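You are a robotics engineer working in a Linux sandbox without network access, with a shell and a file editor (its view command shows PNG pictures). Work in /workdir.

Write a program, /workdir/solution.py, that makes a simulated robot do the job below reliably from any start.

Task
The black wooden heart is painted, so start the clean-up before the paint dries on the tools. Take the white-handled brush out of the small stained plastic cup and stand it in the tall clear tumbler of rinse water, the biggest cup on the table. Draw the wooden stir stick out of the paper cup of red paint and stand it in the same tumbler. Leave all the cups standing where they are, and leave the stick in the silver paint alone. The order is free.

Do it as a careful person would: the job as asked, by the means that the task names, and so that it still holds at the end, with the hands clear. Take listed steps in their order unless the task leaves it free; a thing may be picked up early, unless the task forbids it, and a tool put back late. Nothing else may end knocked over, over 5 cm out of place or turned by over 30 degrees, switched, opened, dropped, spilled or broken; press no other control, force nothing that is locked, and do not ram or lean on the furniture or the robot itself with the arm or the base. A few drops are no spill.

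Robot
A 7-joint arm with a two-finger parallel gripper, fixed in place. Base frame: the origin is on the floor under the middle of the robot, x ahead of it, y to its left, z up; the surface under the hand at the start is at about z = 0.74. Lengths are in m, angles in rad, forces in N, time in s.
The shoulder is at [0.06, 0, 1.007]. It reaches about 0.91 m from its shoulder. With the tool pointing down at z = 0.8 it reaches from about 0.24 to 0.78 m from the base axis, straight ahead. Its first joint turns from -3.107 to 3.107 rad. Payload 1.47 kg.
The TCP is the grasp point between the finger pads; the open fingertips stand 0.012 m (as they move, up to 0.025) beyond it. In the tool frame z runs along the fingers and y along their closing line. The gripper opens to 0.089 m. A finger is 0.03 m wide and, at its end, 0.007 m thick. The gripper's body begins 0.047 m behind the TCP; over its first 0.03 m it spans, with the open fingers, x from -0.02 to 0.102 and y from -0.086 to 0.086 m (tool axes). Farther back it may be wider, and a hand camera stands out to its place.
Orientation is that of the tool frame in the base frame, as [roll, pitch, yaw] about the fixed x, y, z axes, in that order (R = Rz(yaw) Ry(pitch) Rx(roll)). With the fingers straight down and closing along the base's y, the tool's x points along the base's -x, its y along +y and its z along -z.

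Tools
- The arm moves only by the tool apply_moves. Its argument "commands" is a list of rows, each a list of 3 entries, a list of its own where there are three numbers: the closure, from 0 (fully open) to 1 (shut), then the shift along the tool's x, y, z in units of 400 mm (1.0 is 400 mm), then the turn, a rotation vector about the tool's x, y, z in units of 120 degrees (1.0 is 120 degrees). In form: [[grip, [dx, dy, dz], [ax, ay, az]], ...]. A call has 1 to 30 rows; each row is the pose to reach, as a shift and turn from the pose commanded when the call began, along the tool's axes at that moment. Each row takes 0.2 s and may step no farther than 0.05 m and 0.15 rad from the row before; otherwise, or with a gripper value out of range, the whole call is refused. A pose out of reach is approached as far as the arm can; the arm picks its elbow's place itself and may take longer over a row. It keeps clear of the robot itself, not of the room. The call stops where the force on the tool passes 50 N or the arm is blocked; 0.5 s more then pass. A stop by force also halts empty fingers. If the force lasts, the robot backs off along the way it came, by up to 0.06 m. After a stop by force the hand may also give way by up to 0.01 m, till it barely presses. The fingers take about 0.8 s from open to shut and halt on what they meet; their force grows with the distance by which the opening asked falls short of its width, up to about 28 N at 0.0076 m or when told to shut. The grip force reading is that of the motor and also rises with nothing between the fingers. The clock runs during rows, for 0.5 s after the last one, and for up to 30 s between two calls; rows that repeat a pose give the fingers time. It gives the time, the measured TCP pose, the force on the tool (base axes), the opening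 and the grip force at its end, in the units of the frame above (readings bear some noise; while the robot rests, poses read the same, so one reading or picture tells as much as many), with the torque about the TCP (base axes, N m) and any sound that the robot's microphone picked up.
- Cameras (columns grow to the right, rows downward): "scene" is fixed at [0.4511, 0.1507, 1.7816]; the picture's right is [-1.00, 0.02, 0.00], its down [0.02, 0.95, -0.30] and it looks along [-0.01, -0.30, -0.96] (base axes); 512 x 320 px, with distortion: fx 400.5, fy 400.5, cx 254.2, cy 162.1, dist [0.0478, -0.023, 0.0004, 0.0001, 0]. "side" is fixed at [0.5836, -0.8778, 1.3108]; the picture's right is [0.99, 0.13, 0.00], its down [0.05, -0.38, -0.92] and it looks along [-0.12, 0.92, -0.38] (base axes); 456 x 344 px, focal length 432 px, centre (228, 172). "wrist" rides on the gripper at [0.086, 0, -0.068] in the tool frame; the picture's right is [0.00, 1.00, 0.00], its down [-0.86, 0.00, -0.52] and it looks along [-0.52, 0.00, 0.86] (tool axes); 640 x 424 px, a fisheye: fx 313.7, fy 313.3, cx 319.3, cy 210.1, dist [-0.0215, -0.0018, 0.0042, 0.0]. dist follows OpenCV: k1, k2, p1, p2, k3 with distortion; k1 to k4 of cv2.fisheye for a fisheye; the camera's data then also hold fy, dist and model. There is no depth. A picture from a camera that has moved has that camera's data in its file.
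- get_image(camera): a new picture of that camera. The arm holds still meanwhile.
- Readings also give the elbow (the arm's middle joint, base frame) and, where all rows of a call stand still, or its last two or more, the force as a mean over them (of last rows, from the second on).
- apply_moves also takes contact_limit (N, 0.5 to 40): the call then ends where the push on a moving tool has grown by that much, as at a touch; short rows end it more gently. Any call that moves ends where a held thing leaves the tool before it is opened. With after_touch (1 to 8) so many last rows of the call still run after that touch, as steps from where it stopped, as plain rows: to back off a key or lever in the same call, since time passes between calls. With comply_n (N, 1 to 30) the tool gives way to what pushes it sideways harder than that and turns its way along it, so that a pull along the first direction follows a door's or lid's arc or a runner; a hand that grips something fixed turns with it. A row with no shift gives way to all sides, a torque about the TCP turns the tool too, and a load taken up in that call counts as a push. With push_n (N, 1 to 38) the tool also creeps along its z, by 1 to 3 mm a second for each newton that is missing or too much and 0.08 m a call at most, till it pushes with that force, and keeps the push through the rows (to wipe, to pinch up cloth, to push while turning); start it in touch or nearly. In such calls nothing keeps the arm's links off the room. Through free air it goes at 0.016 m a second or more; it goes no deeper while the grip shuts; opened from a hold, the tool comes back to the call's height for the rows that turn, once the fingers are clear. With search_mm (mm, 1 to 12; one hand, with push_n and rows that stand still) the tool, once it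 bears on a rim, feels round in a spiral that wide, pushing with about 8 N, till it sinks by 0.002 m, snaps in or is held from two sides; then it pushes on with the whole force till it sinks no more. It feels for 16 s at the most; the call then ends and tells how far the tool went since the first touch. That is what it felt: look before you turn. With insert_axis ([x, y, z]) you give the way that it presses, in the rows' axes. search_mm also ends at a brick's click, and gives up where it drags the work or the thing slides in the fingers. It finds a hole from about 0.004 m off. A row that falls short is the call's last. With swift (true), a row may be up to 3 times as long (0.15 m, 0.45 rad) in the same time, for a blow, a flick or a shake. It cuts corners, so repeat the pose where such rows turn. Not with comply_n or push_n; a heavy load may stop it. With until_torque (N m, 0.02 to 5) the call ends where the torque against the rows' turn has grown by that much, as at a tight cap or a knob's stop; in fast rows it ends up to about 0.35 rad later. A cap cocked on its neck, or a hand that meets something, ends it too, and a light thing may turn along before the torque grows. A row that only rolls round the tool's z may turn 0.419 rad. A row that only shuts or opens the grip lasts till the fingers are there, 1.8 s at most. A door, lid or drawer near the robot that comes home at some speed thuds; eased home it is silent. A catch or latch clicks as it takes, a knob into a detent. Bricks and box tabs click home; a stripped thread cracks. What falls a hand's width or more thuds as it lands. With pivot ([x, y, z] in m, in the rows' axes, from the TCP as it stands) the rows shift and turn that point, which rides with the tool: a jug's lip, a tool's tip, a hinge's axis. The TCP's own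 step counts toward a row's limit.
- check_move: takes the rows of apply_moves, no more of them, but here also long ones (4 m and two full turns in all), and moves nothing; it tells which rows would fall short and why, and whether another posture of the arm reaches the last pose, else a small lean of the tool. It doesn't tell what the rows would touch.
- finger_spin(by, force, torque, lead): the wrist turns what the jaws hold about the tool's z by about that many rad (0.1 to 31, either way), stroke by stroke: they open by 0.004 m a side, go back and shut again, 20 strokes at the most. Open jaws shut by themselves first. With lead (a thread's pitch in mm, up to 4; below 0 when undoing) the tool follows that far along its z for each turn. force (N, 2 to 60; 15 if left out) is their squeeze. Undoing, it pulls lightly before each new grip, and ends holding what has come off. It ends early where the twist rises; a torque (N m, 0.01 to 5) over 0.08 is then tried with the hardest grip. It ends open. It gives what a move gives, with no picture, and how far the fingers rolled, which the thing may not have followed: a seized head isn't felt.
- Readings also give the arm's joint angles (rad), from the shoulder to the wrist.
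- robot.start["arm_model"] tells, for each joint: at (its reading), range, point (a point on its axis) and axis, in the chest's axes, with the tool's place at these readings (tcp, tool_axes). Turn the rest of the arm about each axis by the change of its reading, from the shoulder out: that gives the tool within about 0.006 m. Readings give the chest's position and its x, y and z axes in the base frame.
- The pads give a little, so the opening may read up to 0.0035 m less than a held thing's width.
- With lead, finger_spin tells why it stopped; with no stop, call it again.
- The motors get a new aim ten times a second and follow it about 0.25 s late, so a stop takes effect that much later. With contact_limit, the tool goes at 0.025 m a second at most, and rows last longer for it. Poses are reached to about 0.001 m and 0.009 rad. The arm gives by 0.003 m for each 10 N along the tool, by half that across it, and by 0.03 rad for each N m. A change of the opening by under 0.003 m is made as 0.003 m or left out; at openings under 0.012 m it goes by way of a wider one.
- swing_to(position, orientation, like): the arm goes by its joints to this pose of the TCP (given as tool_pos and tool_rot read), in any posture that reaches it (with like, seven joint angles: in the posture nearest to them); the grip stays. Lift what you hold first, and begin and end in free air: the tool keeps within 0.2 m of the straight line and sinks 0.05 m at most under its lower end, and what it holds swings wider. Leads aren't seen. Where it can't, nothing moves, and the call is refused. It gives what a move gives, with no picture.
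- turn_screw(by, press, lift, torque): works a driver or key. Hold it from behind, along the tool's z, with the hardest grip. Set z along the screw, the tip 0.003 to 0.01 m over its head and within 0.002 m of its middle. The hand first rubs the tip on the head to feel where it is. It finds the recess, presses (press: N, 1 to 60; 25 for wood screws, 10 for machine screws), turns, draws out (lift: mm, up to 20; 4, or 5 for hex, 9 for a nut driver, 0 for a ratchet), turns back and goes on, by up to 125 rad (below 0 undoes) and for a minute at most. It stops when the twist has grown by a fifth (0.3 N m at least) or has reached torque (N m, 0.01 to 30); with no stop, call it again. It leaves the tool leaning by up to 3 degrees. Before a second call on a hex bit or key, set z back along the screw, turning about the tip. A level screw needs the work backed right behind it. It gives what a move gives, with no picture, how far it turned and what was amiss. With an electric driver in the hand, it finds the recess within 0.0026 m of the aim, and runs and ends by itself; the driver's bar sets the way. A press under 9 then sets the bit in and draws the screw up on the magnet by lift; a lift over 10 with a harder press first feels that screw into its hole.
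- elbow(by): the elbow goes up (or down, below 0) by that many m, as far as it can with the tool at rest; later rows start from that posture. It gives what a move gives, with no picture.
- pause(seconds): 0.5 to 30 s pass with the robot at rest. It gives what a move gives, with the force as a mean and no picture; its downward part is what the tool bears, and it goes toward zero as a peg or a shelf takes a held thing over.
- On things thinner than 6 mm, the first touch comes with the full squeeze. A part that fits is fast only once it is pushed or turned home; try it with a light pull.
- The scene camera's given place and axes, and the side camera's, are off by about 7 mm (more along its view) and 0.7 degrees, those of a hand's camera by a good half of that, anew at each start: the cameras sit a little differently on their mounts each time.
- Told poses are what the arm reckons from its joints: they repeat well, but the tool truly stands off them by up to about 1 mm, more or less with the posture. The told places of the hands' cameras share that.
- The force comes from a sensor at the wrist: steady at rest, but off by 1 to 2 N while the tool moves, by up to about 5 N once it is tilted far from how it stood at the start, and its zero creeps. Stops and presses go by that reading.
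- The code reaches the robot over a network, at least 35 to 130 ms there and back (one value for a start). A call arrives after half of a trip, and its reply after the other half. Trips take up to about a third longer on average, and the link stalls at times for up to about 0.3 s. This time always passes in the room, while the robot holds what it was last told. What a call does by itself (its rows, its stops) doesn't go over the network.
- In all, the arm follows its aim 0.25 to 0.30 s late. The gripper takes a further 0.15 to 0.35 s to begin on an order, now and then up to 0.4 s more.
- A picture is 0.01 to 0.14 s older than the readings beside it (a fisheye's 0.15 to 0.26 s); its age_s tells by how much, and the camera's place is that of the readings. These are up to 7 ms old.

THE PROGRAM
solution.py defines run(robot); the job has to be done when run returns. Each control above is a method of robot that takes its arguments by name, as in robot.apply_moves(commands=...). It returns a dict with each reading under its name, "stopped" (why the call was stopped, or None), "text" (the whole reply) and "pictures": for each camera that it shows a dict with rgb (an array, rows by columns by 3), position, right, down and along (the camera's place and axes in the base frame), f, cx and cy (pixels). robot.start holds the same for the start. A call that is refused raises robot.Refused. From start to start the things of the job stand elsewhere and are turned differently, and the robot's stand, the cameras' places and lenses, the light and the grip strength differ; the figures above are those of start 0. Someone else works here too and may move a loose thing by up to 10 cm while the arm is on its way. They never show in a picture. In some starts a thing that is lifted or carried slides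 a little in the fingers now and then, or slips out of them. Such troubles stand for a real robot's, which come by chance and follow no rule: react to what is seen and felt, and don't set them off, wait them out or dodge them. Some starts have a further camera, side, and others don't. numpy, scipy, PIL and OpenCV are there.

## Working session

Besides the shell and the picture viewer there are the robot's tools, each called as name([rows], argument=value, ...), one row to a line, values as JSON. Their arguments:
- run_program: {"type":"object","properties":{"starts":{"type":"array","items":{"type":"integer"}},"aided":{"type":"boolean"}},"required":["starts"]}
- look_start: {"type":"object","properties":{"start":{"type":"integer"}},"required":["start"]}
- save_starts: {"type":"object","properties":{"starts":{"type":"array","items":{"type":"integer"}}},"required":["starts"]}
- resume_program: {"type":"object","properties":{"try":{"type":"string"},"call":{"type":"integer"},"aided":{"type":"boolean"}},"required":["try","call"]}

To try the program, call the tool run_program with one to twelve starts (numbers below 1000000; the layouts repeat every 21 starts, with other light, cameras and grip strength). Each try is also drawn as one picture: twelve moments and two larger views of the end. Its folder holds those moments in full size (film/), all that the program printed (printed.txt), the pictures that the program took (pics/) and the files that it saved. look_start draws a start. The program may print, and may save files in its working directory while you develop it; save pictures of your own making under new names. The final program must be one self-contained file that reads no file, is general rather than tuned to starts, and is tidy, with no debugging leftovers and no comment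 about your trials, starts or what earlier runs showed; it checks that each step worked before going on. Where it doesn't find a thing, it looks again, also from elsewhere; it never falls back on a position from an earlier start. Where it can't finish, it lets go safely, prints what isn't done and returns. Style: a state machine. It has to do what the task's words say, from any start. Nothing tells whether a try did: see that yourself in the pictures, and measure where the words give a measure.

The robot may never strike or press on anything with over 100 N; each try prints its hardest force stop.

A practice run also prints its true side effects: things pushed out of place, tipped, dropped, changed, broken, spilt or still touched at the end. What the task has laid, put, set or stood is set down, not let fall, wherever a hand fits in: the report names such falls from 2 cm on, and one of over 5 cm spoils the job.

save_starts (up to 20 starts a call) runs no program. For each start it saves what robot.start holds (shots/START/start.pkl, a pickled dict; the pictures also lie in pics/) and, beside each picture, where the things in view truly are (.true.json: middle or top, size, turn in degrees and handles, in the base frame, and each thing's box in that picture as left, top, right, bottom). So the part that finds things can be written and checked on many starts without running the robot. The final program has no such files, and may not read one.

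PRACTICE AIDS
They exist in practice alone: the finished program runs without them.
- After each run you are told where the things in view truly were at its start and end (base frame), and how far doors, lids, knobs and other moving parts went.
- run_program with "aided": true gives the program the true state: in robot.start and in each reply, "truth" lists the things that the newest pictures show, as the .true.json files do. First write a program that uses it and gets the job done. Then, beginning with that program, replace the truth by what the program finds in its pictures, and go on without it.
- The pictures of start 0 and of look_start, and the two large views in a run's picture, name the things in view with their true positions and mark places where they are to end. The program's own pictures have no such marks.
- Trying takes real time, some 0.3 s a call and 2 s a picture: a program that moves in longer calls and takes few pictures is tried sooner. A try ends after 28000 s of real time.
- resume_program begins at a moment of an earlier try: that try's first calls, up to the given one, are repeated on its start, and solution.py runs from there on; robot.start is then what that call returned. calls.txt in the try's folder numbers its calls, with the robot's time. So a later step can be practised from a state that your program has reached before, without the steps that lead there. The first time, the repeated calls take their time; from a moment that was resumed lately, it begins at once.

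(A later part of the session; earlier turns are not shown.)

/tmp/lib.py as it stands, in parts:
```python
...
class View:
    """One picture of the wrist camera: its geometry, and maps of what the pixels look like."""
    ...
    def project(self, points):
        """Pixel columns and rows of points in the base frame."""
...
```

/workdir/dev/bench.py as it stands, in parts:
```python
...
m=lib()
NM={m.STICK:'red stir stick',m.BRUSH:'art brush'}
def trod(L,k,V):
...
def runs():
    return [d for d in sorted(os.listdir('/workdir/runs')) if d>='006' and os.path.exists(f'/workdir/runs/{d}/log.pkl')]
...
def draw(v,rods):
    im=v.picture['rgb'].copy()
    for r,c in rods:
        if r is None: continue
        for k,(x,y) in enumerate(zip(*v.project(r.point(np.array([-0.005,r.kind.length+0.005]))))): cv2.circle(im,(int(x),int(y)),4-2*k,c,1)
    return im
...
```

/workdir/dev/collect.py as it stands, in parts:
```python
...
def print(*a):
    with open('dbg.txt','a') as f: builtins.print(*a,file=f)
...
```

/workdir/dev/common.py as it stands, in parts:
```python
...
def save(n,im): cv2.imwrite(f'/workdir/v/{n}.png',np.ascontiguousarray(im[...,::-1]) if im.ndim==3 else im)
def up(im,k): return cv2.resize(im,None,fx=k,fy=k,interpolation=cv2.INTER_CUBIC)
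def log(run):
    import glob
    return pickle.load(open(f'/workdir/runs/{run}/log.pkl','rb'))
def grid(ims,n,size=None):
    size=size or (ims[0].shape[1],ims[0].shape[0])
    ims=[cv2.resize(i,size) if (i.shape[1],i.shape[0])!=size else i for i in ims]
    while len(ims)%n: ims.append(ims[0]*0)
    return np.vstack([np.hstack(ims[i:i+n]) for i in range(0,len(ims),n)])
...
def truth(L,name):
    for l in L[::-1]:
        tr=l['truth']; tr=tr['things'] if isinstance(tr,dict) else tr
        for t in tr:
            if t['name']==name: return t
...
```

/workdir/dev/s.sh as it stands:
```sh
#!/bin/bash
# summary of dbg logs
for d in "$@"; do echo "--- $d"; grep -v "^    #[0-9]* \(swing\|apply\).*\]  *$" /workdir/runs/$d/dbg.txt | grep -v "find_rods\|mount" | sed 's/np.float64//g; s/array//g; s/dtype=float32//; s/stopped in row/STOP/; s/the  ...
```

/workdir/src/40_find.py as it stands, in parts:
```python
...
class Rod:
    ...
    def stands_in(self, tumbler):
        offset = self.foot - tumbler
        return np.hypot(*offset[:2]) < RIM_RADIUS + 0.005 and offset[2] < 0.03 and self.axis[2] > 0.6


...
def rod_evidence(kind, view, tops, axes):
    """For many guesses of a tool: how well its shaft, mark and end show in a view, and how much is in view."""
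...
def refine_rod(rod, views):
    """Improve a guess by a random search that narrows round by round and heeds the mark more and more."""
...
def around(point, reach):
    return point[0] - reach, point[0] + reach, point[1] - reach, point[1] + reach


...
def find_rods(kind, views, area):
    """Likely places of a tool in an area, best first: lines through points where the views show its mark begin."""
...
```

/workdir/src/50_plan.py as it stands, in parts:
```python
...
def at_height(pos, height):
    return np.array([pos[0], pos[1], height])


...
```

run_program(starts=[47,52,56,57,58,59,60,61,62,63], aided=true)

```text
start 47: the program ran to its end; ended at 126 s after 72 calls; force stops 0; side effects: none; picture: runs/013_start47/film.png
truly, at the start (base frame, m): art brush middle [0.872, -0.067, 0.814], turned 179.0 degrees; rinse cup middle [0.383, -0.243, 0.795], turned 125.0 degrees; red stir stick middle [0.627, -0.154, 0.791], turned -20.0 degrees; pearl paint flip lid middle [0.607, -0.298, 0.836], turned to -0.0 degrees (shut 0.0, open 150.0); gold paint flip lid middle [0.582, -0.354, 0.836], turned to -0.0 degrees (shut 0.0, open 150.0); pearl paint cap middle [0.607, -0.298, 0.824], turned -5.0 degrees; gold paint cap middle [0.582, -0.354, 0.824], turned -1.0 degrees; pearl paint bottle middle [0.607, -0.298, 0.784], turned -5.0 degrees; gold paint bottle middle [0.582, -0.354, 0.784], turned -1.0 degrees; red paint cup middle [0.635, -0.139, 0.768], turned -6.0 degrees; red paint tube middle [0.673, -0.04, 0.83], turned 173.0 degrees
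truly, at the end (base frame, m): art brush middle [0.364, -0.257, 0.819], turned -109.0 degrees; rinse cup middle [0.383, -0.243, 0.795], turned 125.0 degrees; red stir stick middle [0.379, -0.241, 0.791], turned 23.0 degrees; pearl paint flip lid middle [0.607, -0.298, 0.836], turned to -0.0 degrees (shut 0.0, open 150.0); pearl paint cap middle [0.607, -0.298, 0.824], turned -5.0 degrees; gold paint flip lid middle [0.582, -0.354, 0.836], turned to -0.0 degrees (shut 0.0, open 150.0); gold paint cap middle [0.582, -0.354, 0.824], turned -1.0 degrees; pearl paint bottle middle [0.607, -0.298, 0.784], turned -5.0 degrees; gold paint bottle middle [0.582, -0.354, 0.784], turned -1.0 degrees; red paint cup middle [0.635, -0.139, 0.768], turned -6.0 degrees; red paint tube middle [0.673, -0.04, 0.83], turned 173.0 degrees; gold paint cup middle [0.697, -0.158, 0.768], turned -10.0 degrees; tube cap middle [0.673, -0.04, 0.751], turned 173.0 degrees; texture paste tube middle [0.73, -0.011, 0.837], turned 169.0 degrees
truly, parts that move: pearl paint flip lid turns from 0 (shut) to 150 (open) degrees: -0 at the start, -0 to -0 on the way, -0 at the end; gold paint flip lid turns from 0 (shut) to 150 (open) degrees: -0 at the start, -0 to -0 on the way, -0 at the end
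The stir stick stands in the tumbler.
The brush stands in the tumbler.

start 52: the program ran to its end; ended at 128 s after 72 calls; force stops 0; side effects: none; picture: runs/013_start52/film.png
truly, at the start (base frame, m): art brush middle [0.872, -0.067, 0.814], turned 179.0 degrees; rinse cup middle [0.48, -0.072, 0.795], turned -118.0 degrees; red stir stick middle [0.627, -0.154, 0.791], turned -20.0 degrees; red paint tube middle [0.673, -0.04, 0.83], turned 173.0 degrees; pearl paint flip lid middle [0.607, -0.298, 0.836], turned to -0.0 degrees (shut 0.0, open 150.0); pearl paint cap middle [0.607, -0.298, 0.824], turned -5.0 degrees; red paint cup middle [0.635, -0.139, 0.768], turned -6.0 degrees; texture paste tube middle [0.73, -0.011, 0.837], turned 169.0 degrees; gold paint flip lid middle [0.582, -0.354, 0.836], turned to -0.0 degrees (shut 0.0, open 150.0); gold paint cap middle [0.582, -0.354, 0.824], turned -1.0 degrees; pearl paint bottle middle [0.607, -0.298, 0.784], turned -5.0 degrees; tube cap middle [0.673, -0.04, 0.751], turned 173.0 degrees; gold paint cup middle [0.697, -0.158, 0.768], turned -10.0 degrees
truly, at the end (base frame, m): art brush middle [0.454, -0.084, 0.821], turned -175.0 degrees; rinse cup middle [0.48, -0.072, 0.795], turned -118.0 degrees; red stir stick middle [0.485, -0.076, 0.791], turned -111.0 degrees; red paint tube middle [0.673, -0.04, 0.83], turned 173.0 degrees; texture paste tube middle [0.73, -0.011, 0.837], turned 169.0 degrees; red paint cup middle [0.636, -0.139, 0.768], turned -7.0 degrees; tube cap middle [0.673, -0.04, 0.751], turned 173.0 degrees; pearl paint flip lid middle [0.607, -0.298, 0.836], turned to -0.0 degrees (shut 0.0, open 150.0); pearl paint cap middle [0.607,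 -0.298, 0.824], turned -5.0 degrees; gold paint cup middle [0.697, -0.158, 0.768], turned -10.0 degrees; tube cap middle [0.73, -0.011, 0.754], turned 169.0 degrees; pearl paint bottle middle [0.607, -0.298, 0.784], turned -5.0 degrees; silver stir stick middle [0.782, -0.096, 0.791], turned 87.0 degrees; silver paint cup middle [0.764, -0.095, 0.768], turned -14.0 degrees; gold paint flip lid middle [0.582, -0.354, 0.836], turned to -0.0 degrees (shut 0.0, open 150.0); gold paint cap middle [0.582, -0.354, 0.824], turned -1.0 degrees
truly, parts that move: pearl paint flip lid turns from 0 (shut) to 150 (open) degrees: -0 at the start, -0 to -0 on the way, -0 at the end; gold paint flip lid turns from 0 (shut) to 150 (open) degrees: -0 at the start, -0 to -0 on the way, -0 at the end
The stir stick stands in the tumbler.
The brush stands in the tumbler.

start 56: the program ran to its end; ended at 119 s after 72 calls; force stops 0; side effects: none; picture: runs/013_start56/film.png
truly, at the start (base frame, m): art brush middle [0.872, -0.067, 0.814], turned 179.0 degrees; rinse cup middle [0.427, -0.066, 0.795], turned 24.0 degrees; red stir stick middle [0.627, -0.154, 0.791], turned -20.0 degrees; red paint tube middle [0.673, -0.04, 0.83], turned 173.0 degrees; texture paste tube middle [0.73, -0.011, 0.837], turned 169.0 degrees; tube cap middle [0.673, -0.04, 0.751], turned 173.0 degrees; red paint cup middle [0.635, -0.139, 0.768], turned -6.0 degrees; tube cap middle [0.73, -0.011, 0.754], turned 169.0 degrees; tote lid middle [0.575, 0.445, 0.886], turned -90.0 degrees; gold paint cup middle [0.697, -0.158, 0.768], turned -10.0 degrees
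truly, at the end (base frame, m): art brush middle [0.409, -0.082, 0.819], turned -113.0 degrees; rinse cup middle [0.427, -0.066, 0.795], turned 24.0 degrees; red stir stick middle [0.422, -0.064, 0.79], turned -59.0 degrees; red paint tube middle [0.673, -0.04, 0.83], turned 173.0 degrees; red paint cup middle [0.635, -0.139, 0.768], turned -6.0 degrees; texture paste tube middle [0.73, -0.011, 0.837], turned 169.0 degrees; tube cap middle [0.673, -0.04, 0.751], turned 173.0 degrees; pearl paint flip lid middle [0.607, -0.298, 0.836], turned to -0.0 degrees (shut 0.0, open 150.0); pearl paint cap middle [0.607, -0.298, 0.824], turned -5.0 degrees; gold paint cup middle [0.697, -0.158, 0.768], turned -10.0 degrees; gold paint flip lid middle [0.582, -0.354, 0.836], turned to -0.0 degrees (shut 0.0, open 150.0); pearl paint bottle middle [0.607, -0.298, 0.784], turned -5.0 degrees; tube cap middle [0.73, -0.011, 0.754], turned 169.0 degrees; gold paint cap middle [0.582, -0.354, 0.824], turned -1.0 degrees; silver stir stick middle [0.782, -0.096, 0.791], turned 87.0 degrees; silver paint cup middle [0.764, -0.095, 0.768], turned -14.0 degrees
truly, parts that move: pearl paint flip lid turns from 0 (shut) to 150 (open) degrees: -0 at the start, -0 to -0 on the way, -0 at the end; gold paint flip lid turns from 0 (shut) to 150 (open) degrees: -0 at the start, -0 to -0 on the way, -0 at the end
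The stir stick stands in the tumbler.
The brush stands in the tumbler.

start 57: the program ran to its end; ended at 124 s after 72 calls; force stops 0; side effects: none; picture: runs/013_start57/film.png
truly, at the start (base frame, m): art brush middle [0.872, -0.067, 0.814], turned 179.0 degrees; rinse cup middle [0.424, -0.132, 0.795], turned 4.0 degrees; red stir stick middle [0.627, -0.154, 0.791], turned -20.0 degrees; pearl paint flip lid middle [0.607, -0.298, 0.836], turned to -0.0 degrees (shut 0.0, open 150.0); pearl paint cap middle [0.607, -0.298, 0.824], turned -5.0 degrees; gold paint flip lid middle [0.582, -0.354, 0.836], turned to -0.0 degrees (shut 0.0, open 150.0); gold paint cap middle [0.582, -0.354, 0.824], turned -1.0 degrees; red paint cup middle [0.635, -0.139, 0.768], turned -6.0 degrees; red paint tube middle [0.673, -0.04, 0.83], turned 173.0 degrees; pearl paint bottle middle [0.607, -0.298, 0.784], turned -5.0 degrees; gold paint bottle middle [0.582, -0.354, 0.784], turned -1.0 degrees; gold paint cup middle [0.697, -0.158, 0.768], turned -10.0 degrees; texture paste tube middle [0.73, -0.011, 0.837], turned 169.0 degrees; tube cap middle [0.673, -0.04, 0.751], turned 173.0 degrees
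truly, at the end (base frame, m): art brush middle [0.402, -0.144, 0.82], turned -172.0 degrees; rinse cup middle [0.424, -0.132, 0.795], turned 4.0 degrees; red stir stick middle [0.428, -0.136, 0.791], turned -88.0 degrees; red paint tube middle [0.673, -0.04, 0.83], turned 173.0 degrees; pearl paint flip lid middle [0.607, -0.298, 0.836], turned to -0.0 degrees (shut 0.0, open 150.0); pearl paint cap middle [0.607, -0.298, 0.824], turned -5.0 degrees; red paint cup middle [0.635, -0.139, 0.768], turned -5.0 degrees; gold paint flip lid middle [0.582, -0.354, 0.836], turned to -0.0 degrees (shut 0.0, open 150.0); gold paint cap middle [0.582, -0.354, 0.824], turned -1.0 degrees; pearl paint bottle middle [0.607, -0.298, 0.784], turned -5.0 degrees; texture paste tube middle [0.73, -0.011, 0.837], turned 169.0 degrees; tube cap middle [0.673, -0.04, 0.751], turned 173.0 degrees; gold paint cup middle [0.697, -0.158, 0.768], turned -10.0 degrees; gold paint bottle middle [0.582, -0.354, 0.784], turned -1.0 degrees; tube cap middle [0.73, -0.011, 0.754], turned 169.0 degrees
truly, parts that move: pearl paint flip lid turns from 0 (shut) to 150 (open) degrees: -0 at the start, -0 to -0 on the way, -0 at the end; gold paint flip lid turns from 0 (shut) to 150 (open) degrees: -0 at the start, -0 to -0 on the way, -0 at the end
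The stir stick stands in the tumbler.
The brush stands in the tumbler.

start 58: the program ran to its end; ended at 126 s after 72 calls; force stops 0; side effects: none; picture: runs/013_start58/film.png
truly, at the start (base frame, m): art brush middle [0.822, -0.117, 0.814], turned 179.0 degrees; rinse cup middle [0.321, -0.151, 0.795], turned -2.0 degrees; red stir stick middle [0.577, -0.204, 0.791], turned -20.0 degrees; tote lid middle [0.525, 0.395, 0.886], turned -90.0 degrees; storage tote middle [0.525, 0.395, 0.737], turned -90.0 degrees
truly, at the end (base frame, m): art brush middle [0.306, -0.157, 0.814], turned -137.0 degrees; rinse cup middle [0.321, -0.151, 0.795], turned -2.0 degrees; red stir stick middle [0.319, -0.149, 0.79], turned -86.0 degrees; red paint tube middle [0.623, -0.09, 0.83], turned 173.0 degrees; pearl paint flip lid middle [0.557, -0.348, 0.836], turned to -0.0 degrees (shut 0.0, open 150.0); red paint cup middle [0.585, -0.189, 0.768], turned -6.0 degrees; pearl paint cap middle [0.557, -0.348, 0.824], turned -5.0 degrees; gold paint flip lid middle [0.532, -0.404, 0.836], turned to -0.0 degrees (shut 0.0, open 150.0); gold paint cap middle [0.532, -0.404, 0.824], turned -1.0 degrees; pearl paint bottle middle [0.557, -0.348, 0.784], turned -5.0 degrees; texture paste tube middle [0.68, -0.061, 0.837], turned 169.0 degrees; tube cap middle [0.623, -0.09, 0.751], turned 173.0 degrees; gold paint cup middle [0.647, -0.208, 0.768], turned -10.0 degrees; gold paint bottle middle [0.532, -0.404, 0.784], turned -1.0 degrees
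truly, parts that move: pearl paint flip lid turns from 0 (shut) to 150 (open) degrees: -0 at the start, -0 to -0 on the way, -0 at the end; gold paint flip lid turns from 0 (shut) to 150 (open) degrees: -0 at the start, -0 to -0 on the way, -0 at the end
The stir stick stands in the tumbler.
The brush stands in the tumbler.

start 59: the program ran to its end; ended at 109 s after 75 calls; force stops 0; side effects: none; picture: runs/013_start59/film.png
truly, at the start (base frame, m): art brush middle [0.822, -0.117, 0.814], turned 179.0 degrees; rinse cup middle [0.408, -0.625, 0.795], turned -163.0 degrees; red stir stick middle [0.577, -0.204, 0.791], turned -20.0 degrees; gold paint flip lid middle [0.532, -0.404, 0.836], turned to -0.0 degrees (shut 0.0, open 150.0); gold paint cap middle [0.532, -0.404, 0.824], turned -1.0 degrees; pearl paint flip lid middle [0.557, -0.348, 0.836], turned to -0.0 degrees (shut 0.0, open 150.0); pearl paint cap middle [0.557, -0.348, 0.824], turned -5.0 degrees; gold paint bottle middle [0.532, -0.404, 0.784], turned -1.0 degrees; pearl paint bottle middle [0.557, -0.348, 0.784], turned -5.0 degrees
truly, at the end (base frame, m): art brush middle [0.822, -0.117, 0.814], turned -174.0 degrees; rinse cup middle [0.408, -0.625, 0.795], turned -163.0 degrees; red stir stick middle [0.413, -0.625, 0.79], turned 148.0 degrees; alcohol bottle cap middle [0.913, -0.11, 0.902], turned -77.0 degrees; texture paste tube middle [0.68, -0.061, 0.837], turned 169.0 degrees; alcohol bottle middle [0.913, -0.11, 0.823], turned -77.0 degrees; silver stir stick middle [0.732, -0.146, 0.791], turned 87.0 degrees; stained cup middle [0.821, -0.142, 0.771], turned -22.0 degrees; red paint tube middle [0.623, -0.09, 0.83], turned 173.0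 degrees; silver paint cup middle [0.714, -0.145, 0.768], turned -14.0 degrees; tube cap middle [0.68, -0.061, 0.754], turned 169.0 degrees; tube cap middle [0.623, -0.09, 0.751], turned 173.0 degrees; gold paint cup middle [0.647, -0.208, 0.768], turned -10.0 degrees; red paint cup middle [0.585, -0.189, 0.768], turned -6.0 degrees; pearl paint flip lid middle [0.557, -0.348, 0.836], turned to -0.0 degrees (shut 0.0, open 150.0); pearl paint cap middle [0.557, -0.348, 0.824], turned -5.0 degrees
truly, parts that move: gold paint flip lid turns from 0 (shut) to 150 (open) degrees: -0 at the start, -0 to -0 on the way, -0 at the end; pearl paint flip lid turns from 0 (shut) to 150 (open) degrees: -0 at the start, -0 to -0 on the way, -0 at the end
Leaving the brush: the tumbler is out of reach.
The stir stick stands in the tumbler.
NOT DONE: the brush is not seen standing in the tumbler.

start 60: the program ran to its end; ended at 152 s after 94 calls; force stops 0; side effects: none; picture: runs/013_start60/film.png
truly, at the start (base frame, m): art brush middle [0.822, -0.117, 0.814], turned 179.0 degrees; rinse cup middle [0.421, -0.148, 0.795], turned -138.0 degrees; red stir stick middle [0.577, -0.204, 0.791], turned -20.0 degrees; red paint tube middle [0.623, -0.09, 0.83], turned 173.0 degrees; pearl paint flip lid middle [0.557, -0.348, 0.836], turned to -0.0 degrees (shut 0.0, open 150.0); texture paste tube middle [0.68, -0.061, 0.837], turned 169.0 degrees; red paint cup middle [0.585, -0.189, 0.768], turned -6.0 degrees; pearl paint cap middle [0.557, -0.348, 0.824], turned -5.0 degrees
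truly, at the end (base frame, m): art brush middle [0.412, -0.16, 0.813], turned 138.0 degrees; rinse cup middle [0.421, -0.148, 0.795], turned -138.0 degrees; red stir stick middle [0.424, -0.153, 0.79], turned -25.0 degrees; pearl paint flip lid middle [0.557, -0.348, 0.836], turned to -0.0 degrees (shut 0.0, open 150.0); red paint tube middle [0.623, -0.09, 0.83], turned 173.0 degrees; pearl paint cap middle [0.557, -0.348, 0.824], turned -5.0 degrees; red paint cup middle [0.586, -0.189, 0.768], turned -6.0 degrees; gold paint flip lid middle [0.532, -0.404, 0.836], turned to -0.0 degrees (shut 0.0, open 150.0); gold paint cap middle [0.532, -0.404, 0.824], turned -1.0 degrees; texture paste tube middle [0.68, -0.061, 0.837], turned 169.0 degrees; pearl paint bottle middle [0.557, -0.348, 0.784], turned -5.0 degrees; gold paint cup middle [0.647, -0.208, 0.768], turned -10.0 degrees; tube cap middle [0.623, -0.09, 0.751], turned 173.0 degrees; gold paint bottle middle [0.532, -0.404, 0.784], turned -1.0 degrees; silver stir stick middle [0.732, -0.146, 0.791], turned 87.0 degrees; tube cap middle [0.68, -0.061, 0.754], turned 169.0 degrees
truly, parts that move: pearl paint flip lid turns from 0 (shut) to 150 (open) degrees: -0 at the start, -0 to -0 on the way, -0 at the end; gold paint flip lid turns from 0 (shut) to 150 (open) degrees: -0 at the start, -0 to -0 on the way, -0 at the end
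The stir stick stands in the tumbler.
The brush stands in the tumbler.

start 61: the program ran to its end; ended at 111 s after 68 calls; force stops 0; side effects: none; picture: runs/013_start61/film.png
truly, at the start (base frame, m): art brush middle [0.822, -0.117, 0.814], turned 179.0 degrees; rinse cup middle [0.417, -0.539, 0.795], turned 153.0 degrees; red stir stick middle [0.577, -0.204, 0.791], turned -20.0 degrees
truly, at the end (base frame, m): art brush middle [0.823, -0.116, 0.815], turned -173.0 degrees; rinse cup middle [0.417, -0.539, 0.795], turned 153.0 degrees; red stir stick middle [0.408, -0.547, 0.795], turned -44.0 degrees; alcohol bottle cap middle [0.913, -0.11, 0.902], turned -77.0 degrees; texture paste tube middle [0.68, -0.061, 0.837], turned 169.0 degrees; alcohol bottle middle [0.913, -0.11, 0.823], turned -77.0 degrees; silver stir stick middle [0.732, -0.146, 0.791], turned 87.0 degrees; stained cup middle [0.821, -0.142, 0.771], turned -22.0 degrees; red paint tube middle [0.623, -0.09, 0.83], turned 173.0 degrees; silver paint cup middle [0.714, -0.145, 0.768], turned -14.0 degrees; tube cap middle [0.68, -0.061, 0.754], turned 169.0 degrees; tube cap middle [0.623, -0.09, 0.751], turned 173.0 degrees; gold paint cup middle [0.647, -0.208, 0.768], turned -10.0 degrees; red paint cup middle [0.585, -0.189, 0.768], turned -6.0 degrees; pearl paint flip lid middle [0.557, -0.348, 0.836], turned to -0.0 degrees (shut 0.0, open 150.0); pearl paint cap middle [0.557, -0.348, 0.824], turned -5.0 degrees
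truly, parts that move: pearl paint flip lid turns from 0 (shut) to 150 (open) degrees: -0 at the start, -0 to -0 on the way, -0 at the end; gold paint flip lid turns from 0 (shut) to 150 (open) degrees: -0 at the start, -0 to -0 on the way, -0 at the end
Leaving the brush: the tumbler is out of reach.
The stir stick stands in the tumbler.
NOT DONE: the brush is not seen standing in the tumbler.

start 62: the program ran to its end; ended at 121 s after 72 calls; force stops 0; side effects: none; picture: runs/013_start62/film.png
truly, at the start (base frame, m): art brush middle [0.822, -0.017, 0.814], turned 179.0 degrees; rinse cup middle [0.296, -0.009, 0.795], turned 76.0 degrees; red stir stick middle [0.577, -0.104, 0.791], turned -20.0 degrees; red paint tube middle [0.623, 0.01, 0.83], turned 173.0 degrees; pearl paint flip lid middle [0.557, -0.248, 0.836], turned to -0.0 degrees (shut 0.0, open 150.0); texture paste tube middle [0.68, 0.039, 0.837], turned 169.0 degrees; pearl paint cap middle [0.557, -0.248, 0.824], turned -5.0 degrees; red paint cup middle [0.585, -0.089, 0.768], turned -6.0 degrees; gold paint flip lid middle [0.532, -0.304, 0.836], turned to -0.0 degrees (shut 0.0, open 150.0); gold paint cap middle [0.532, -0.304, 0.824], turned -1.0 degrees; gold paint cup middle [0.647, -0.108, 0.768], turned -10.0 degrees; tube cap middle [0.623, 0.01, 0.751], turned 173.0 degrees
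truly, at the end (base frame, m): art brush middle [0.304, 0.015, 0.82], turned -143.0 degrees; rinse cup middle [0.296, -0.009, 0.795], turned 76.0 degrees; red stir stick middle [0.288, -0.008, 0.79], turned -17.0 degrees; red paint tube middle [0.623, 0.01, 0.83], turned 173.0 degrees; red paint cup middle [0.585, -0.088, 0.768], turned -5.0 degrees
truly, parts that move: pearl paint flip lid turns from 0 (shut) to 150 (open) degrees: -0 at the start, -0 to -0 on the way, -0 at the end; gold paint flip lid turns from 0 (shut) to 150 (open) degrees: -0 at the start, -0 to -0 on the way, -0 at the end
The stir stick stands in the tumbler.
The brush stands in the tumbler.

start 63: the program ran to its end; ended at 125 s after 72 calls; force stops 0; side effects: none; picture: runs/013_start63/film.png
truly, at the start (base frame, m): art brush middle [0.822, -0.067, 0.814], turned 179.0 degrees; rinse cup middle [0.346, -0.113, 0.795], turned -153.0 degrees; red stir stick middle [0.577, -0.154, 0.791], turned -20.0 degrees; red paint tube middle [0.623, -0.04, 0.83], turned 173.0 degrees; texture paste tube middle [0.68, -0.011, 0.837], turned 169.0 degrees; red paint cup middle [0.585, -0.139, 0.768], turned -6.0 degrees
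truly, at the end (base frame, m): art brush middle [0.361, -0.11, 0.814], turned -121.0 degrees; rinse cup middle [0.346, -0.113, 0.795], turned -153.0 degrees; red stir stick middle [0.343, -0.114, 0.79], turned -77.0 degrees; pearl paint flip lid middle [0.557, -0.298, 0.836], turned to -0.0 degrees (shut 0.0, open 150.0); pearl paint cap middle [0.557, -0.298, 0.824], turned -5.0 degrees; red paint cup middle [0.585, -0.139, 0.768], turned -6.0 degrees; gold paint flip lid middle [0.532, -0.354, 0.836], turned to -0.0 degrees (shut 0.0, open 150.0); red paint tube middle [0.623, -0.04, 0.83], turned 173.0 degrees; gold paint cap middle [0.532, -0.354, 0.824], turned -1.0 degrees; pearl paint bottle middle [0.557, -0.298, 0.784], turned -5.0 degrees; gold paint bottle middle [0.532, -0.354, 0.784], turned -1.0 degrees; tube cap middle [0.623, -0.04, 0.751], turned 173.0 degrees
truly, parts that move: pearl paint flip lid turns from 0 (shut) to 150 (open) degrees: -0 at the start, -0 to -0 on the way, -0 at the end; gold paint flip lid turns from 0 (shut) to 150 (open) degrees: -0 at the start, -0 to -0 on the way, -0 at the end
The stir stick stands in the tumbler.
The brush stands in the tumbler.
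```

```bash
cd /workdir; for d in 013_start59 013_start61; do sed -n '/== draw brush/,$p' runs/$d/dbg.txt | cut -c1-260 | head -40; done; W=200 dev/s.sh 013_start60 | sed -n '1,200p' | grep -v inhand
```

```text
== draw brush 88.9
    #60 apply 90.9 [0.8207, -0.0714, 0.9393] [0.0, 0.9, -0.1, 0.9, -0.2, 1.0, 2.6] 0.0069 [0.1, -0.2, -0.3]  
    #61 apply 93.5 [0.7595, -0.0656, 1.0868] [0.1, 0.6, -0.1, 1.0, -0.2, 1.2, 2.5] 0.0069 [0.0, -0.3, 0.1]  
== carry brush 93.5
    check: would fall short: row 1, 2 (row 1: the arm is stretched; short by 0.058 m and 0.105 rad; another posture of the arm reaches the last pose)
    check: would fall short: row 1, 2 (row 1: the arm is stretched; short by 0.068 m and 0.122 rad; another posture of the arm reaches the last pose)
    check: would fall short: row 1, 2 (row 1: the arm is stretched; short by 0.048 m and 0.052 rad; another posture of the arm reaches the last pose)
    check: would fall short: row 1 (row 1: the arm is stretched; short by 0.047 m and 0.087 rad; another posture of the arm reaches the last pose)
    check: would fall short: row 1, 2 (row 1: the arm is stretched; short by 0.06 m and 0.105 rad; another posture of the arm reaches the last pose)
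    check: would fall short: row 1, 2 (row 1: the arm is stretched; short by 0.103 m and 0.192 rad; another posture of the arm reaches the last pose)
    check: would fall short: row 1, 2, 3 (row 1: joint 7 at its end (1 is at the shoulder); short by 0.12 m and 0.401 rad; another posture of the arm reaches the last pose)
    check: would fall short: row 1, 2 (row 1: the arm is stretched; short by 0.079 m and 0.14 rad; another posture of the arm reaches the last pose)
   place z [ 0.1518 -0.1549 -0.9762] x [-0.8526 -0.5201 -0.05  ] axis [0.1499 0.3216 0.9349] foot [-0.0253 -0.0378 -0.0181]
== put_back  93.5
    #70 swing 95.8 [0.761, -0.0647, 1.0869] [0.0, 0.6, -0.1, 1.0, -0.3, 1.2, 2.6] 0.0069 [0.1, -0.2, 0.0]  
    #71 apply 98.8 [0.8199, -0.0716, 0.9401] [0.0, 0.9, -0.1, 0.9, -0.2, 1.0, 2.6] 0.0069 [0.1, -0.2, -0.1]  
    #72 apply 104.9 [0.8202, -0.0884, 0.869] [-0.0, 1.0, -0.1, 1.0, -0.3, 0.9, 2.6] 0.0069 [0.0, -0.2, 0.9] stopped in row 26: the force on the tool changed by as much as was asked; the commanded pose now lies on the r 
    #73 apply 106.3 [0.8196, -0.0882, 0.8688] [-0.0, 0.9, -0.1, 1.0, -0.3, 0.9, 2.6] 0.0361 [0.2, -0.1, 0.0]  
    #74 apply 107.7 [0.8047, -0.0737, 0.9143] [0.0, 0.8, -0.1, 1.1, -0.3, 0.9, 2.6] 0.0361 [0.2, -0.1, 0.3]  
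== choose  107.7
    #75 apply 109.2 [0.8045, -0.0738, 1.0096] [0.0, 0.8, -0.1, 0.9, -0.2, 1.2, 2.6] 0.0361 [0.2, -0.1, 0.1]  
== draw brush 91.8
    #53 apply 93.8 [0.8236, -0.0713, 0.9377] [0.0, 0.9, -0.1, 1.0, -0.2, 0.9, 2.6] 0.0069 [-0.3, -0.2, 0.2]  
    #54 apply 95.7 [0.763, -0.0649, 1.086] [0.1, 0.5, -0.1, 1.1, -0.2, 1.1, 2.6] 0.0069 [-0.2, -0.3, 0.0]  
== carry brush 95.7
    check: would fall short: row 1 (row 1: the arm is stretched; short by 0.042 m and 0.052 rad; another posture of the arm reaches the last pose)
    check: would fall short: row 1 (row 1: the arm is stretched; short by 0.013 m and 0.017 rad; another posture of the arm reaches the last pose)
    check: would fall short: row 1 (row 1: the arm is stretched; short by 0.057 m and 0.122 rad; another posture of the arm reaches the last pose)
    check: would fall short: row 1, 2, 3 (row 1: joint 7 at its end (1 is at the shoulder); short by 0.115 m and 0.436 rad; another posture of the arm reaches the last pose)
    check: would fall short: row 1, 2 (row 1: the arm is stretched; short by 0.093 m and 0.192 rad; another posture of the arm reaches the last pose)
    check: would fall short: row 1, 2 (row 1: the arm is stretched; short by 0.09 m and 0.122 rad; another posture of the arm reaches the last pose)
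    check: would fall short: row 1, 2 (row 1: the arm is stretched; short by 0.076 m and 0.105 rad; another posture of the arm reaches the last pose)
    check: would fall short: row 1 (row 1: the arm is stretched; short by 0.036 m and 0.07 rad; another posture of the arm reaches the last pose)
   place z [-0.0348 -0.0554 -0.9979] x [ 0.4986  0.8644 -0.0653] axis [-0.1748 -0.3103  0.9344] foot [ 0.0192  0.0363 -0.0329]
== put_back  95.7
    #63 swing 98.3 [0.7634, -0.065, 1.088] [0.0, 0.5, -0.1, 1.1, -0.3, 1.1, 2.6] 0.0069 [-0.3, -0.1, 0.4]  
    #64 apply 100.8 [0.8234, -0.0718, 0.9371] [0.0, 0.8, -0.1, 1.0, -0.2, 0.9, 2.6] 0.0069 [-0.4, -0.2, 0.0]  
    #65 apply 106.7 [0.8222, -0.0875, 0.8681] [0.0, 0.9, -0.1, 1.1, -0.2, 0.7, 2.7] 0.0069 [-0.1, -0.4, 1.1] stopped in row 25: the force on the tool changed by as much as was asked; the commanded pose now lies on the r 
    #66 apply 108.3 [0.8223, -0.0874, 0.8681] [0.0, 0.9, -0.1, 1.1, -0.2, 0.7, 2.7] 0.036 [-0.3, -0.2, 0.6]  
    #67 apply 109.6 [0.8045, -0.0739, 0.912] [0.0, 0.8, -0.1, 1.2, -0.2, 0.8, 2.7] 0.036 [-0.5, -0.3, 0.4]  
== choose  109.6
    #68 apply 111.0 [0.8047, -0.0743, 1.0105] [0.0, 0.7, -0.1, 1.0, -0.2, 1.0, 2.6] 0.036 [0.0, -0.4, -0.3]  
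--- 013_start60
== survey stir stick 0.0
 find_rod 5.2s ('stir stick', '0.69 mid [ 0.577 -0.207 0.786] ax [-0.26 -0.5 0.83] err [ 0.0005 -0.003 -0.0054]')
 find_rod 11.5s ('brush', '0.61 mid [ 0.824 -0.116 0.803] ax [-0.04 0.45 0.89] err [ 0.002 0.0014 -0.0108]')
 find_tumblers 3.0s ([0.57, 0.25, 0.24], ([ 0.42, -0.15, 0.74]), ([-0.001, -0.002]))
== locate stir stick 9.9
 find_rod 3.7s ('stir stick', '0.79 mid [ 0.576 -0.206 0.791] ax [-0.26 -0.51 0.82] err [-0.0008 -0.0016 -0.0001]')
== approach stir stick 24.9
 find_shift 0.0s (([0.002, 0. , 0. ], ), (0.7932956005101365))
 pick z [ 0.1949 0.3805 -0.904 ] x [0.4122 0.8046 0.4275] slant 10.0
== grasp stir stick 32.4
== draw stir stick 36.4
== carry stir stick 40.1
 follow_tumbler 0.1s ('0.71', ([2., 0.]), 'err', ([ 1., -2.]))
 place z [-0.0374 -0.0633 -0.9973] x [ 0.4985 0.8638 -0.0735] axis [-0.0523 -0.0905 0.9945] foot [ 0.0064 0.011 -0.004 ]
== lower stir stick 42.6
 follow_tumbler 0.1s ('0.70', ([0., 1.]), 'err', ([ 1., -1.]))
 #29 apply 52.4 [0.4233, -0.1483, 0.846] [-0.6, -0.1, 0.2, 2.5, -0.1, 0.7, -1.3] 0.0097 [-0.1, 0.0, 0.2] STOP 13: touch
 follow_tumbler 0.1s ('0.59', ([0., 2.]), 'err', ([1., 1.]))
== release stir stick 52.4
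== confirm stir stick 55.5
 follow_tumbler 0.3s ('0.68', ([-2., -1.]), 'err', ([-1., -0.]))
 find_standing 1.0s ('stir stick', '0.75 mid [ 0.42 -0.15 0.785] ax [-0.3 -0.53 0.79] err [ 0.0001 0.0007 -0.0047]')
== choose brush 65.5
== locate brush 65.5
 find_rod 1.5s ('brush', '0.74 mid [ 0.821 -0.119 0.811] ax [0.01 0.49 0.87] err [-0.0008 -0.0017 -0.0031]')
== approach brush 70.8
 find_shift 0.0s (([0. , 0.002, 0. ], ), (0.8187408957814758))
 pick z [ 0.2923 -0.3185 -0.9017] x [-0.8209 -0.5673 -0.0657] slant 20.0
== grasp brush 79.8
== draw brush 83.8
== carry brush 87.7
 follow_tumbler 0.1s ('0.62', ([2., 1.]), 'err', ([1., 1.]))
 place z [ 0.3938 0.0875 -0.915 ] x [-0.9192 0.0347 -0.3923] axis [-0.0523 -0.0905 0.9945] foot [-0.0115 0.0121 -0.004 ]
== lower brush 91.3
 follow_tumbler 0.1s ('0.68', ([1., 1.]), 'err', ([2., 2.]))
 #61 apply 101.9 [0.405, -0.1457, 0.8776] [-0.1, -0.4, -0.4, 2.8, 0.3, 0.4, 2.4] 0.0073 [0.4, -0.2, 0.8] STOP 15: touch
 follow_tumbler 0.1s ('0.57', ([-5., -1.]), 'err', ([-3., 1.]))
== release brush 101.9
== confirm brush 105.0
 follow_tumbler 0.3s ('0.68', ([ 2., -1.]), 'err', ([-1., -0.]))
 find_standing 2.0s ('brush', None)
== survey brush 115.3
 find_rod 4.1s ('brush', None)
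 REFUSED swing_to it found no way there; nothing moved
 REFUSED swing_to it found no way there; nothing moved
 find_rod 6.8s ('brush', '0.39 mid [ 0.41 -0.163 0.811] ax [ 0.01 -0.56 0.83] err [-0.002 -0.0026 -0.0024]')
 find_tumblers 2.2s ([0.51, 0.23, 0.2], ([ 0.418, -0.148, 0.74 ]), ([-0.003, -0. ]))
== locate brush 137.0
== confirm brush 137.0
 follow_tumbler 0.3s ('0.66', ([ 1., -1.]), 'err', ([-2., -1.]))
 find_standing 1.9s ('brush', '0.32 mid [ 0.411 -0.162 0.813] ax [-0.01 -0.54 0.84] err [-0.0008 -0.0015 -0.0005]')
== choose 151.4
```

```bash
cd /workdir/dev; cat > t7.py <<'E'
from bench import *
ims=[]
for d in sys.argv[1:]:
    L=log(d); I=[i for i,l in enumerate(L) if l['tag']=='confirm' and l['kind']=='brush'][:3]
    V=[m.View(L[i],*L[i]['tool'],L[i]['grip'],L[i]['shift']) for i in I]
    t=trod(L[:I[-1]+1],m.BRUSH,V); r=m.refine_rod(t,V); print(d,t.axis,t.middle,r.score,r.middle,r.axis)
    print(np.hstack([m.rod_evidence(m.BRUSH,v,r.top[None],r.axis[None]) for v in V]).round(2))
    print([round(x.score,2) for x in m.find_rods(m.BRUSH,V,m.around(L[I[0]]['tumbler'],0.05))])
    for v in V:
        x,y=[int(a) for a in v.project(t.middle)]; ims.append(up(np.pad(draw(v,[(t,(0,255,0))]),((99,99),(99,99),(0,0)))[y+29:y+169,x+29:x+169],3))
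save('a',grid(ims,3))
E
python3 t7.py 013_start60 013_start58; grep -h "find_standing" ../runs/013*/dbg.txt | cut -c1-50 | sed 's/.*s (//' | sort | cut -c1-22 | tr '\n' ' '
```

```text
013_start60 [-0.     -0.515   0.8572] [ 0.412 -0.16   0.813] 0.2762203071769907 [ 0.4105 -0.1594  0.8093] [-0.013  -0.5448  0.8385]
[[0.43 0.29 0.16]
 [1.   0.92 0.91]
 [0.   0.02 0.01]
 [1.   1.   1.  ]]
[np.float64(0.22), np.float64(0.21), np.float64(0.19), np.float64(0.19), np.float64(0.17), np.float64(0.14), np.float64(0.13), np.float64(0.13)]
013_start58 [-0.4898  0.1592  0.8572] [ 0.306 -0.157  0.814] 0.6743176165549559 [ 0.3079 -0.1567  0.8159] [-0.4774  0.1467  0.8663]
[[0.77 0.56 0.71]
 [0.95 0.9  1.  ]
 [0.   0.   0.  ]
 [1.   1.   1.  ]]
[np.float64(0.68), np.float64(0.67), np.float64(0.24), np.float64(0.24), np.float64(0.2), np.float64(0.2), np.float64(0.18), np.float64(0.16)]
'brush', '0.32 mid [ 0 'brush', '0.41 mid [ 0 'brush', '0.46 mid [ 0 'brush', '0.46 mid [ 0 'brush', '0.52 mid [ 0 'brush', '0.57 mid [ 0 'brush', '0.66 mid [0. 'brush', '0.68 mid [ 0 'brush', None) 'stir stick', '0.28 mi 'stir stick', '0.30 mi 'stir stick', '0.38 mi 'stir stick', '0.39 mi 'stir stick', '0.71 mi 'stir stick', '0.72 mi 'stir stick', '0.74 mi 'stir stick', '0.75 mi 'stir stick', '0.75 mi 'stir stick', '0.77 mi 
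```

View /workdir/v/a.png

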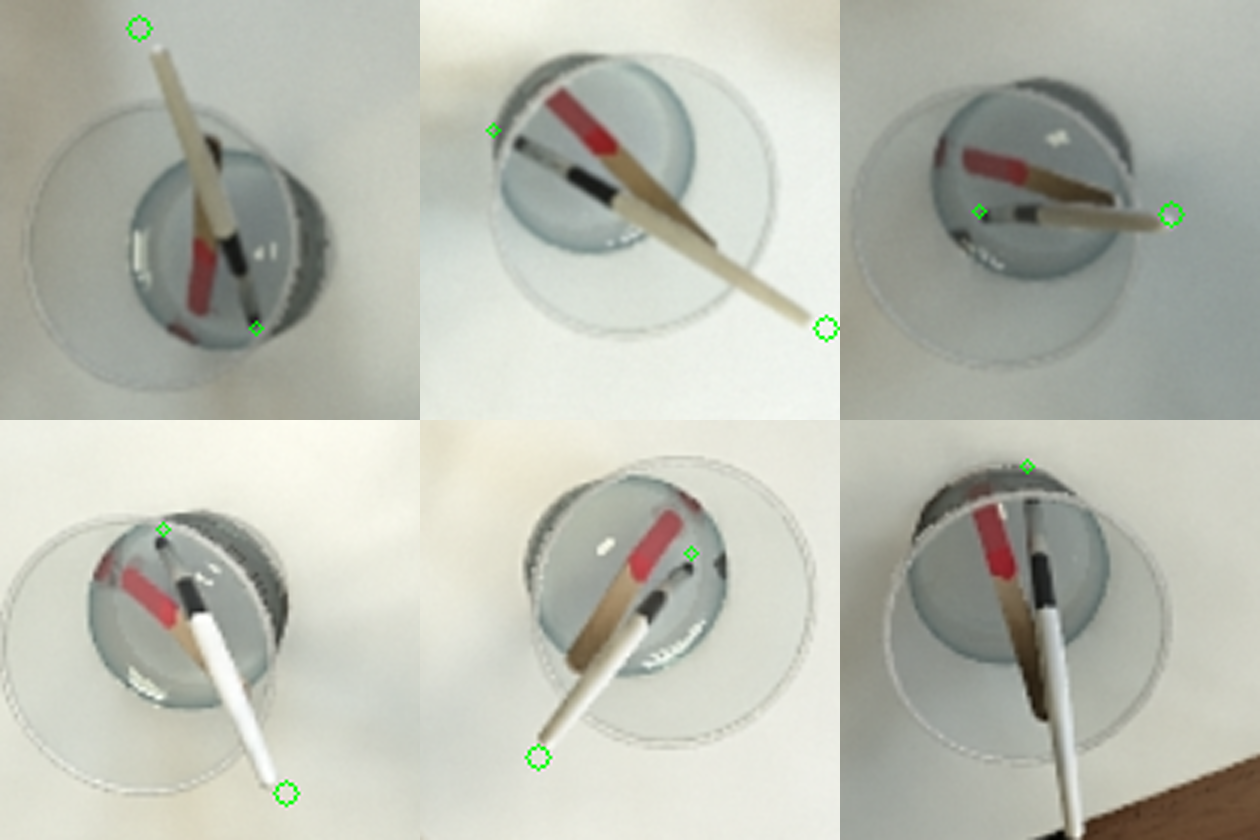

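```bash
cd /workdir/dev; cat > t9.py <<'E'
from bench import *
def one(d):
    L=log(d); out=[]
    sh=L[-1].get('shift'); sh=np.zeros(3) if sh is None else sh
    i=0
    for tag,g in itertools.groupby([l['tag'] for l in L]):
        n=len(list(g)); I=list(range(i,i+n)); i+=n
        if tag=='confirm' and n==3:
            V=[m.View(L[j],*L[j]['tool'],L[j]['grip'],sh) for j in I]; t=truth(L[:I[-1]+1],'rinse cup'); c=m.at_height(t['centre'],m.TABLE)
            for k in (m.BRUSH,):
                t=truth(L[:I[-1]+1],NM[k]); inside=bool(t) and np.hypot(*(t['centre']-c)[:2])<0.04 and t['centre'][2]<0.83
                R=[r for r in m.find_rods(k,V,m.around(c,0.05)) if r.stands_in(c)]
                E=[(r.score,np.hstack([m.rod_evidence(k,v,r.top[None],r.axis[None]) for v in V])[1]) for r in R]
                f=lambda g:round(float(max([g(*e) for e in E]+[0])),2)
                out.append((k.name,bool(inside),f(lambda s,k:s),f(lambda s,k:s*k.min()),f(lambda s,k:s*k.mean()),f(lambda s,k:k.mean()*(s>0.15)),f(lambda s,k:np.median(k)*(s>0.15)),d))
    return out
if __name__=='__main__':
    from multiprocessing import Pool
    with Pool(2) as p: O=sum(p.map(one,[d for d in runs() if d>'007'],1),[])
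    for j in range(2,7):
        for key in sorted({o[:2] for o in O}): 
            A=sorted(o[j] for o in O if o[:2]==key); print(j,key,A[:8] if key[1] else A[-8:])
E
time python3 t9.py
```

```text
2 ('brush', False) [0.13, 0.13, 0.14, 0.14, 0.16, 0.17, 0.17, 0.19]
2 ('brush', True) [0.22, 0.32, 0.41, 0.42, 0.43, 0.44, 0.46, 0.5]
3 ('brush', False) [0.0, 0.0, 0.0, 0.0, 0.0, 0.01, 0.01, 0.02]
3 ('brush', True) [0.0, 0.0, 0.0, 0.02, 0.03, 0.07, 0.11, 0.13]
4 ('brush', False) [0.05, 0.05, 0.06, 0.06, 0.06, 0.06, 0.09, 0.09]
4 ('brush', True) [0.17, 0.27, 0.27, 0.29, 0.33, 0.34, 0.36, 0.36]
5 ('brush', False) [0.0, 0.0, 0.0, 0.0, 0.31, 0.32, 0.5, 0.51]
5 ('brush', True) [0.57, 0.58, 0.64, 0.65, 0.66, 0.67, 0.71, 0.74]
6 ('brush', False) [0.0, 0.0, 0.0, 0.0, 0.01, 0.16, 0.48, 0.68]
6 ('brush', True) [0.71, 0.83, 0.85, 0.86, 0.86, 0.88, 0.88, 0.9]
real	1m6.201s
user	2m7.489s
sys	0m0.453s
```

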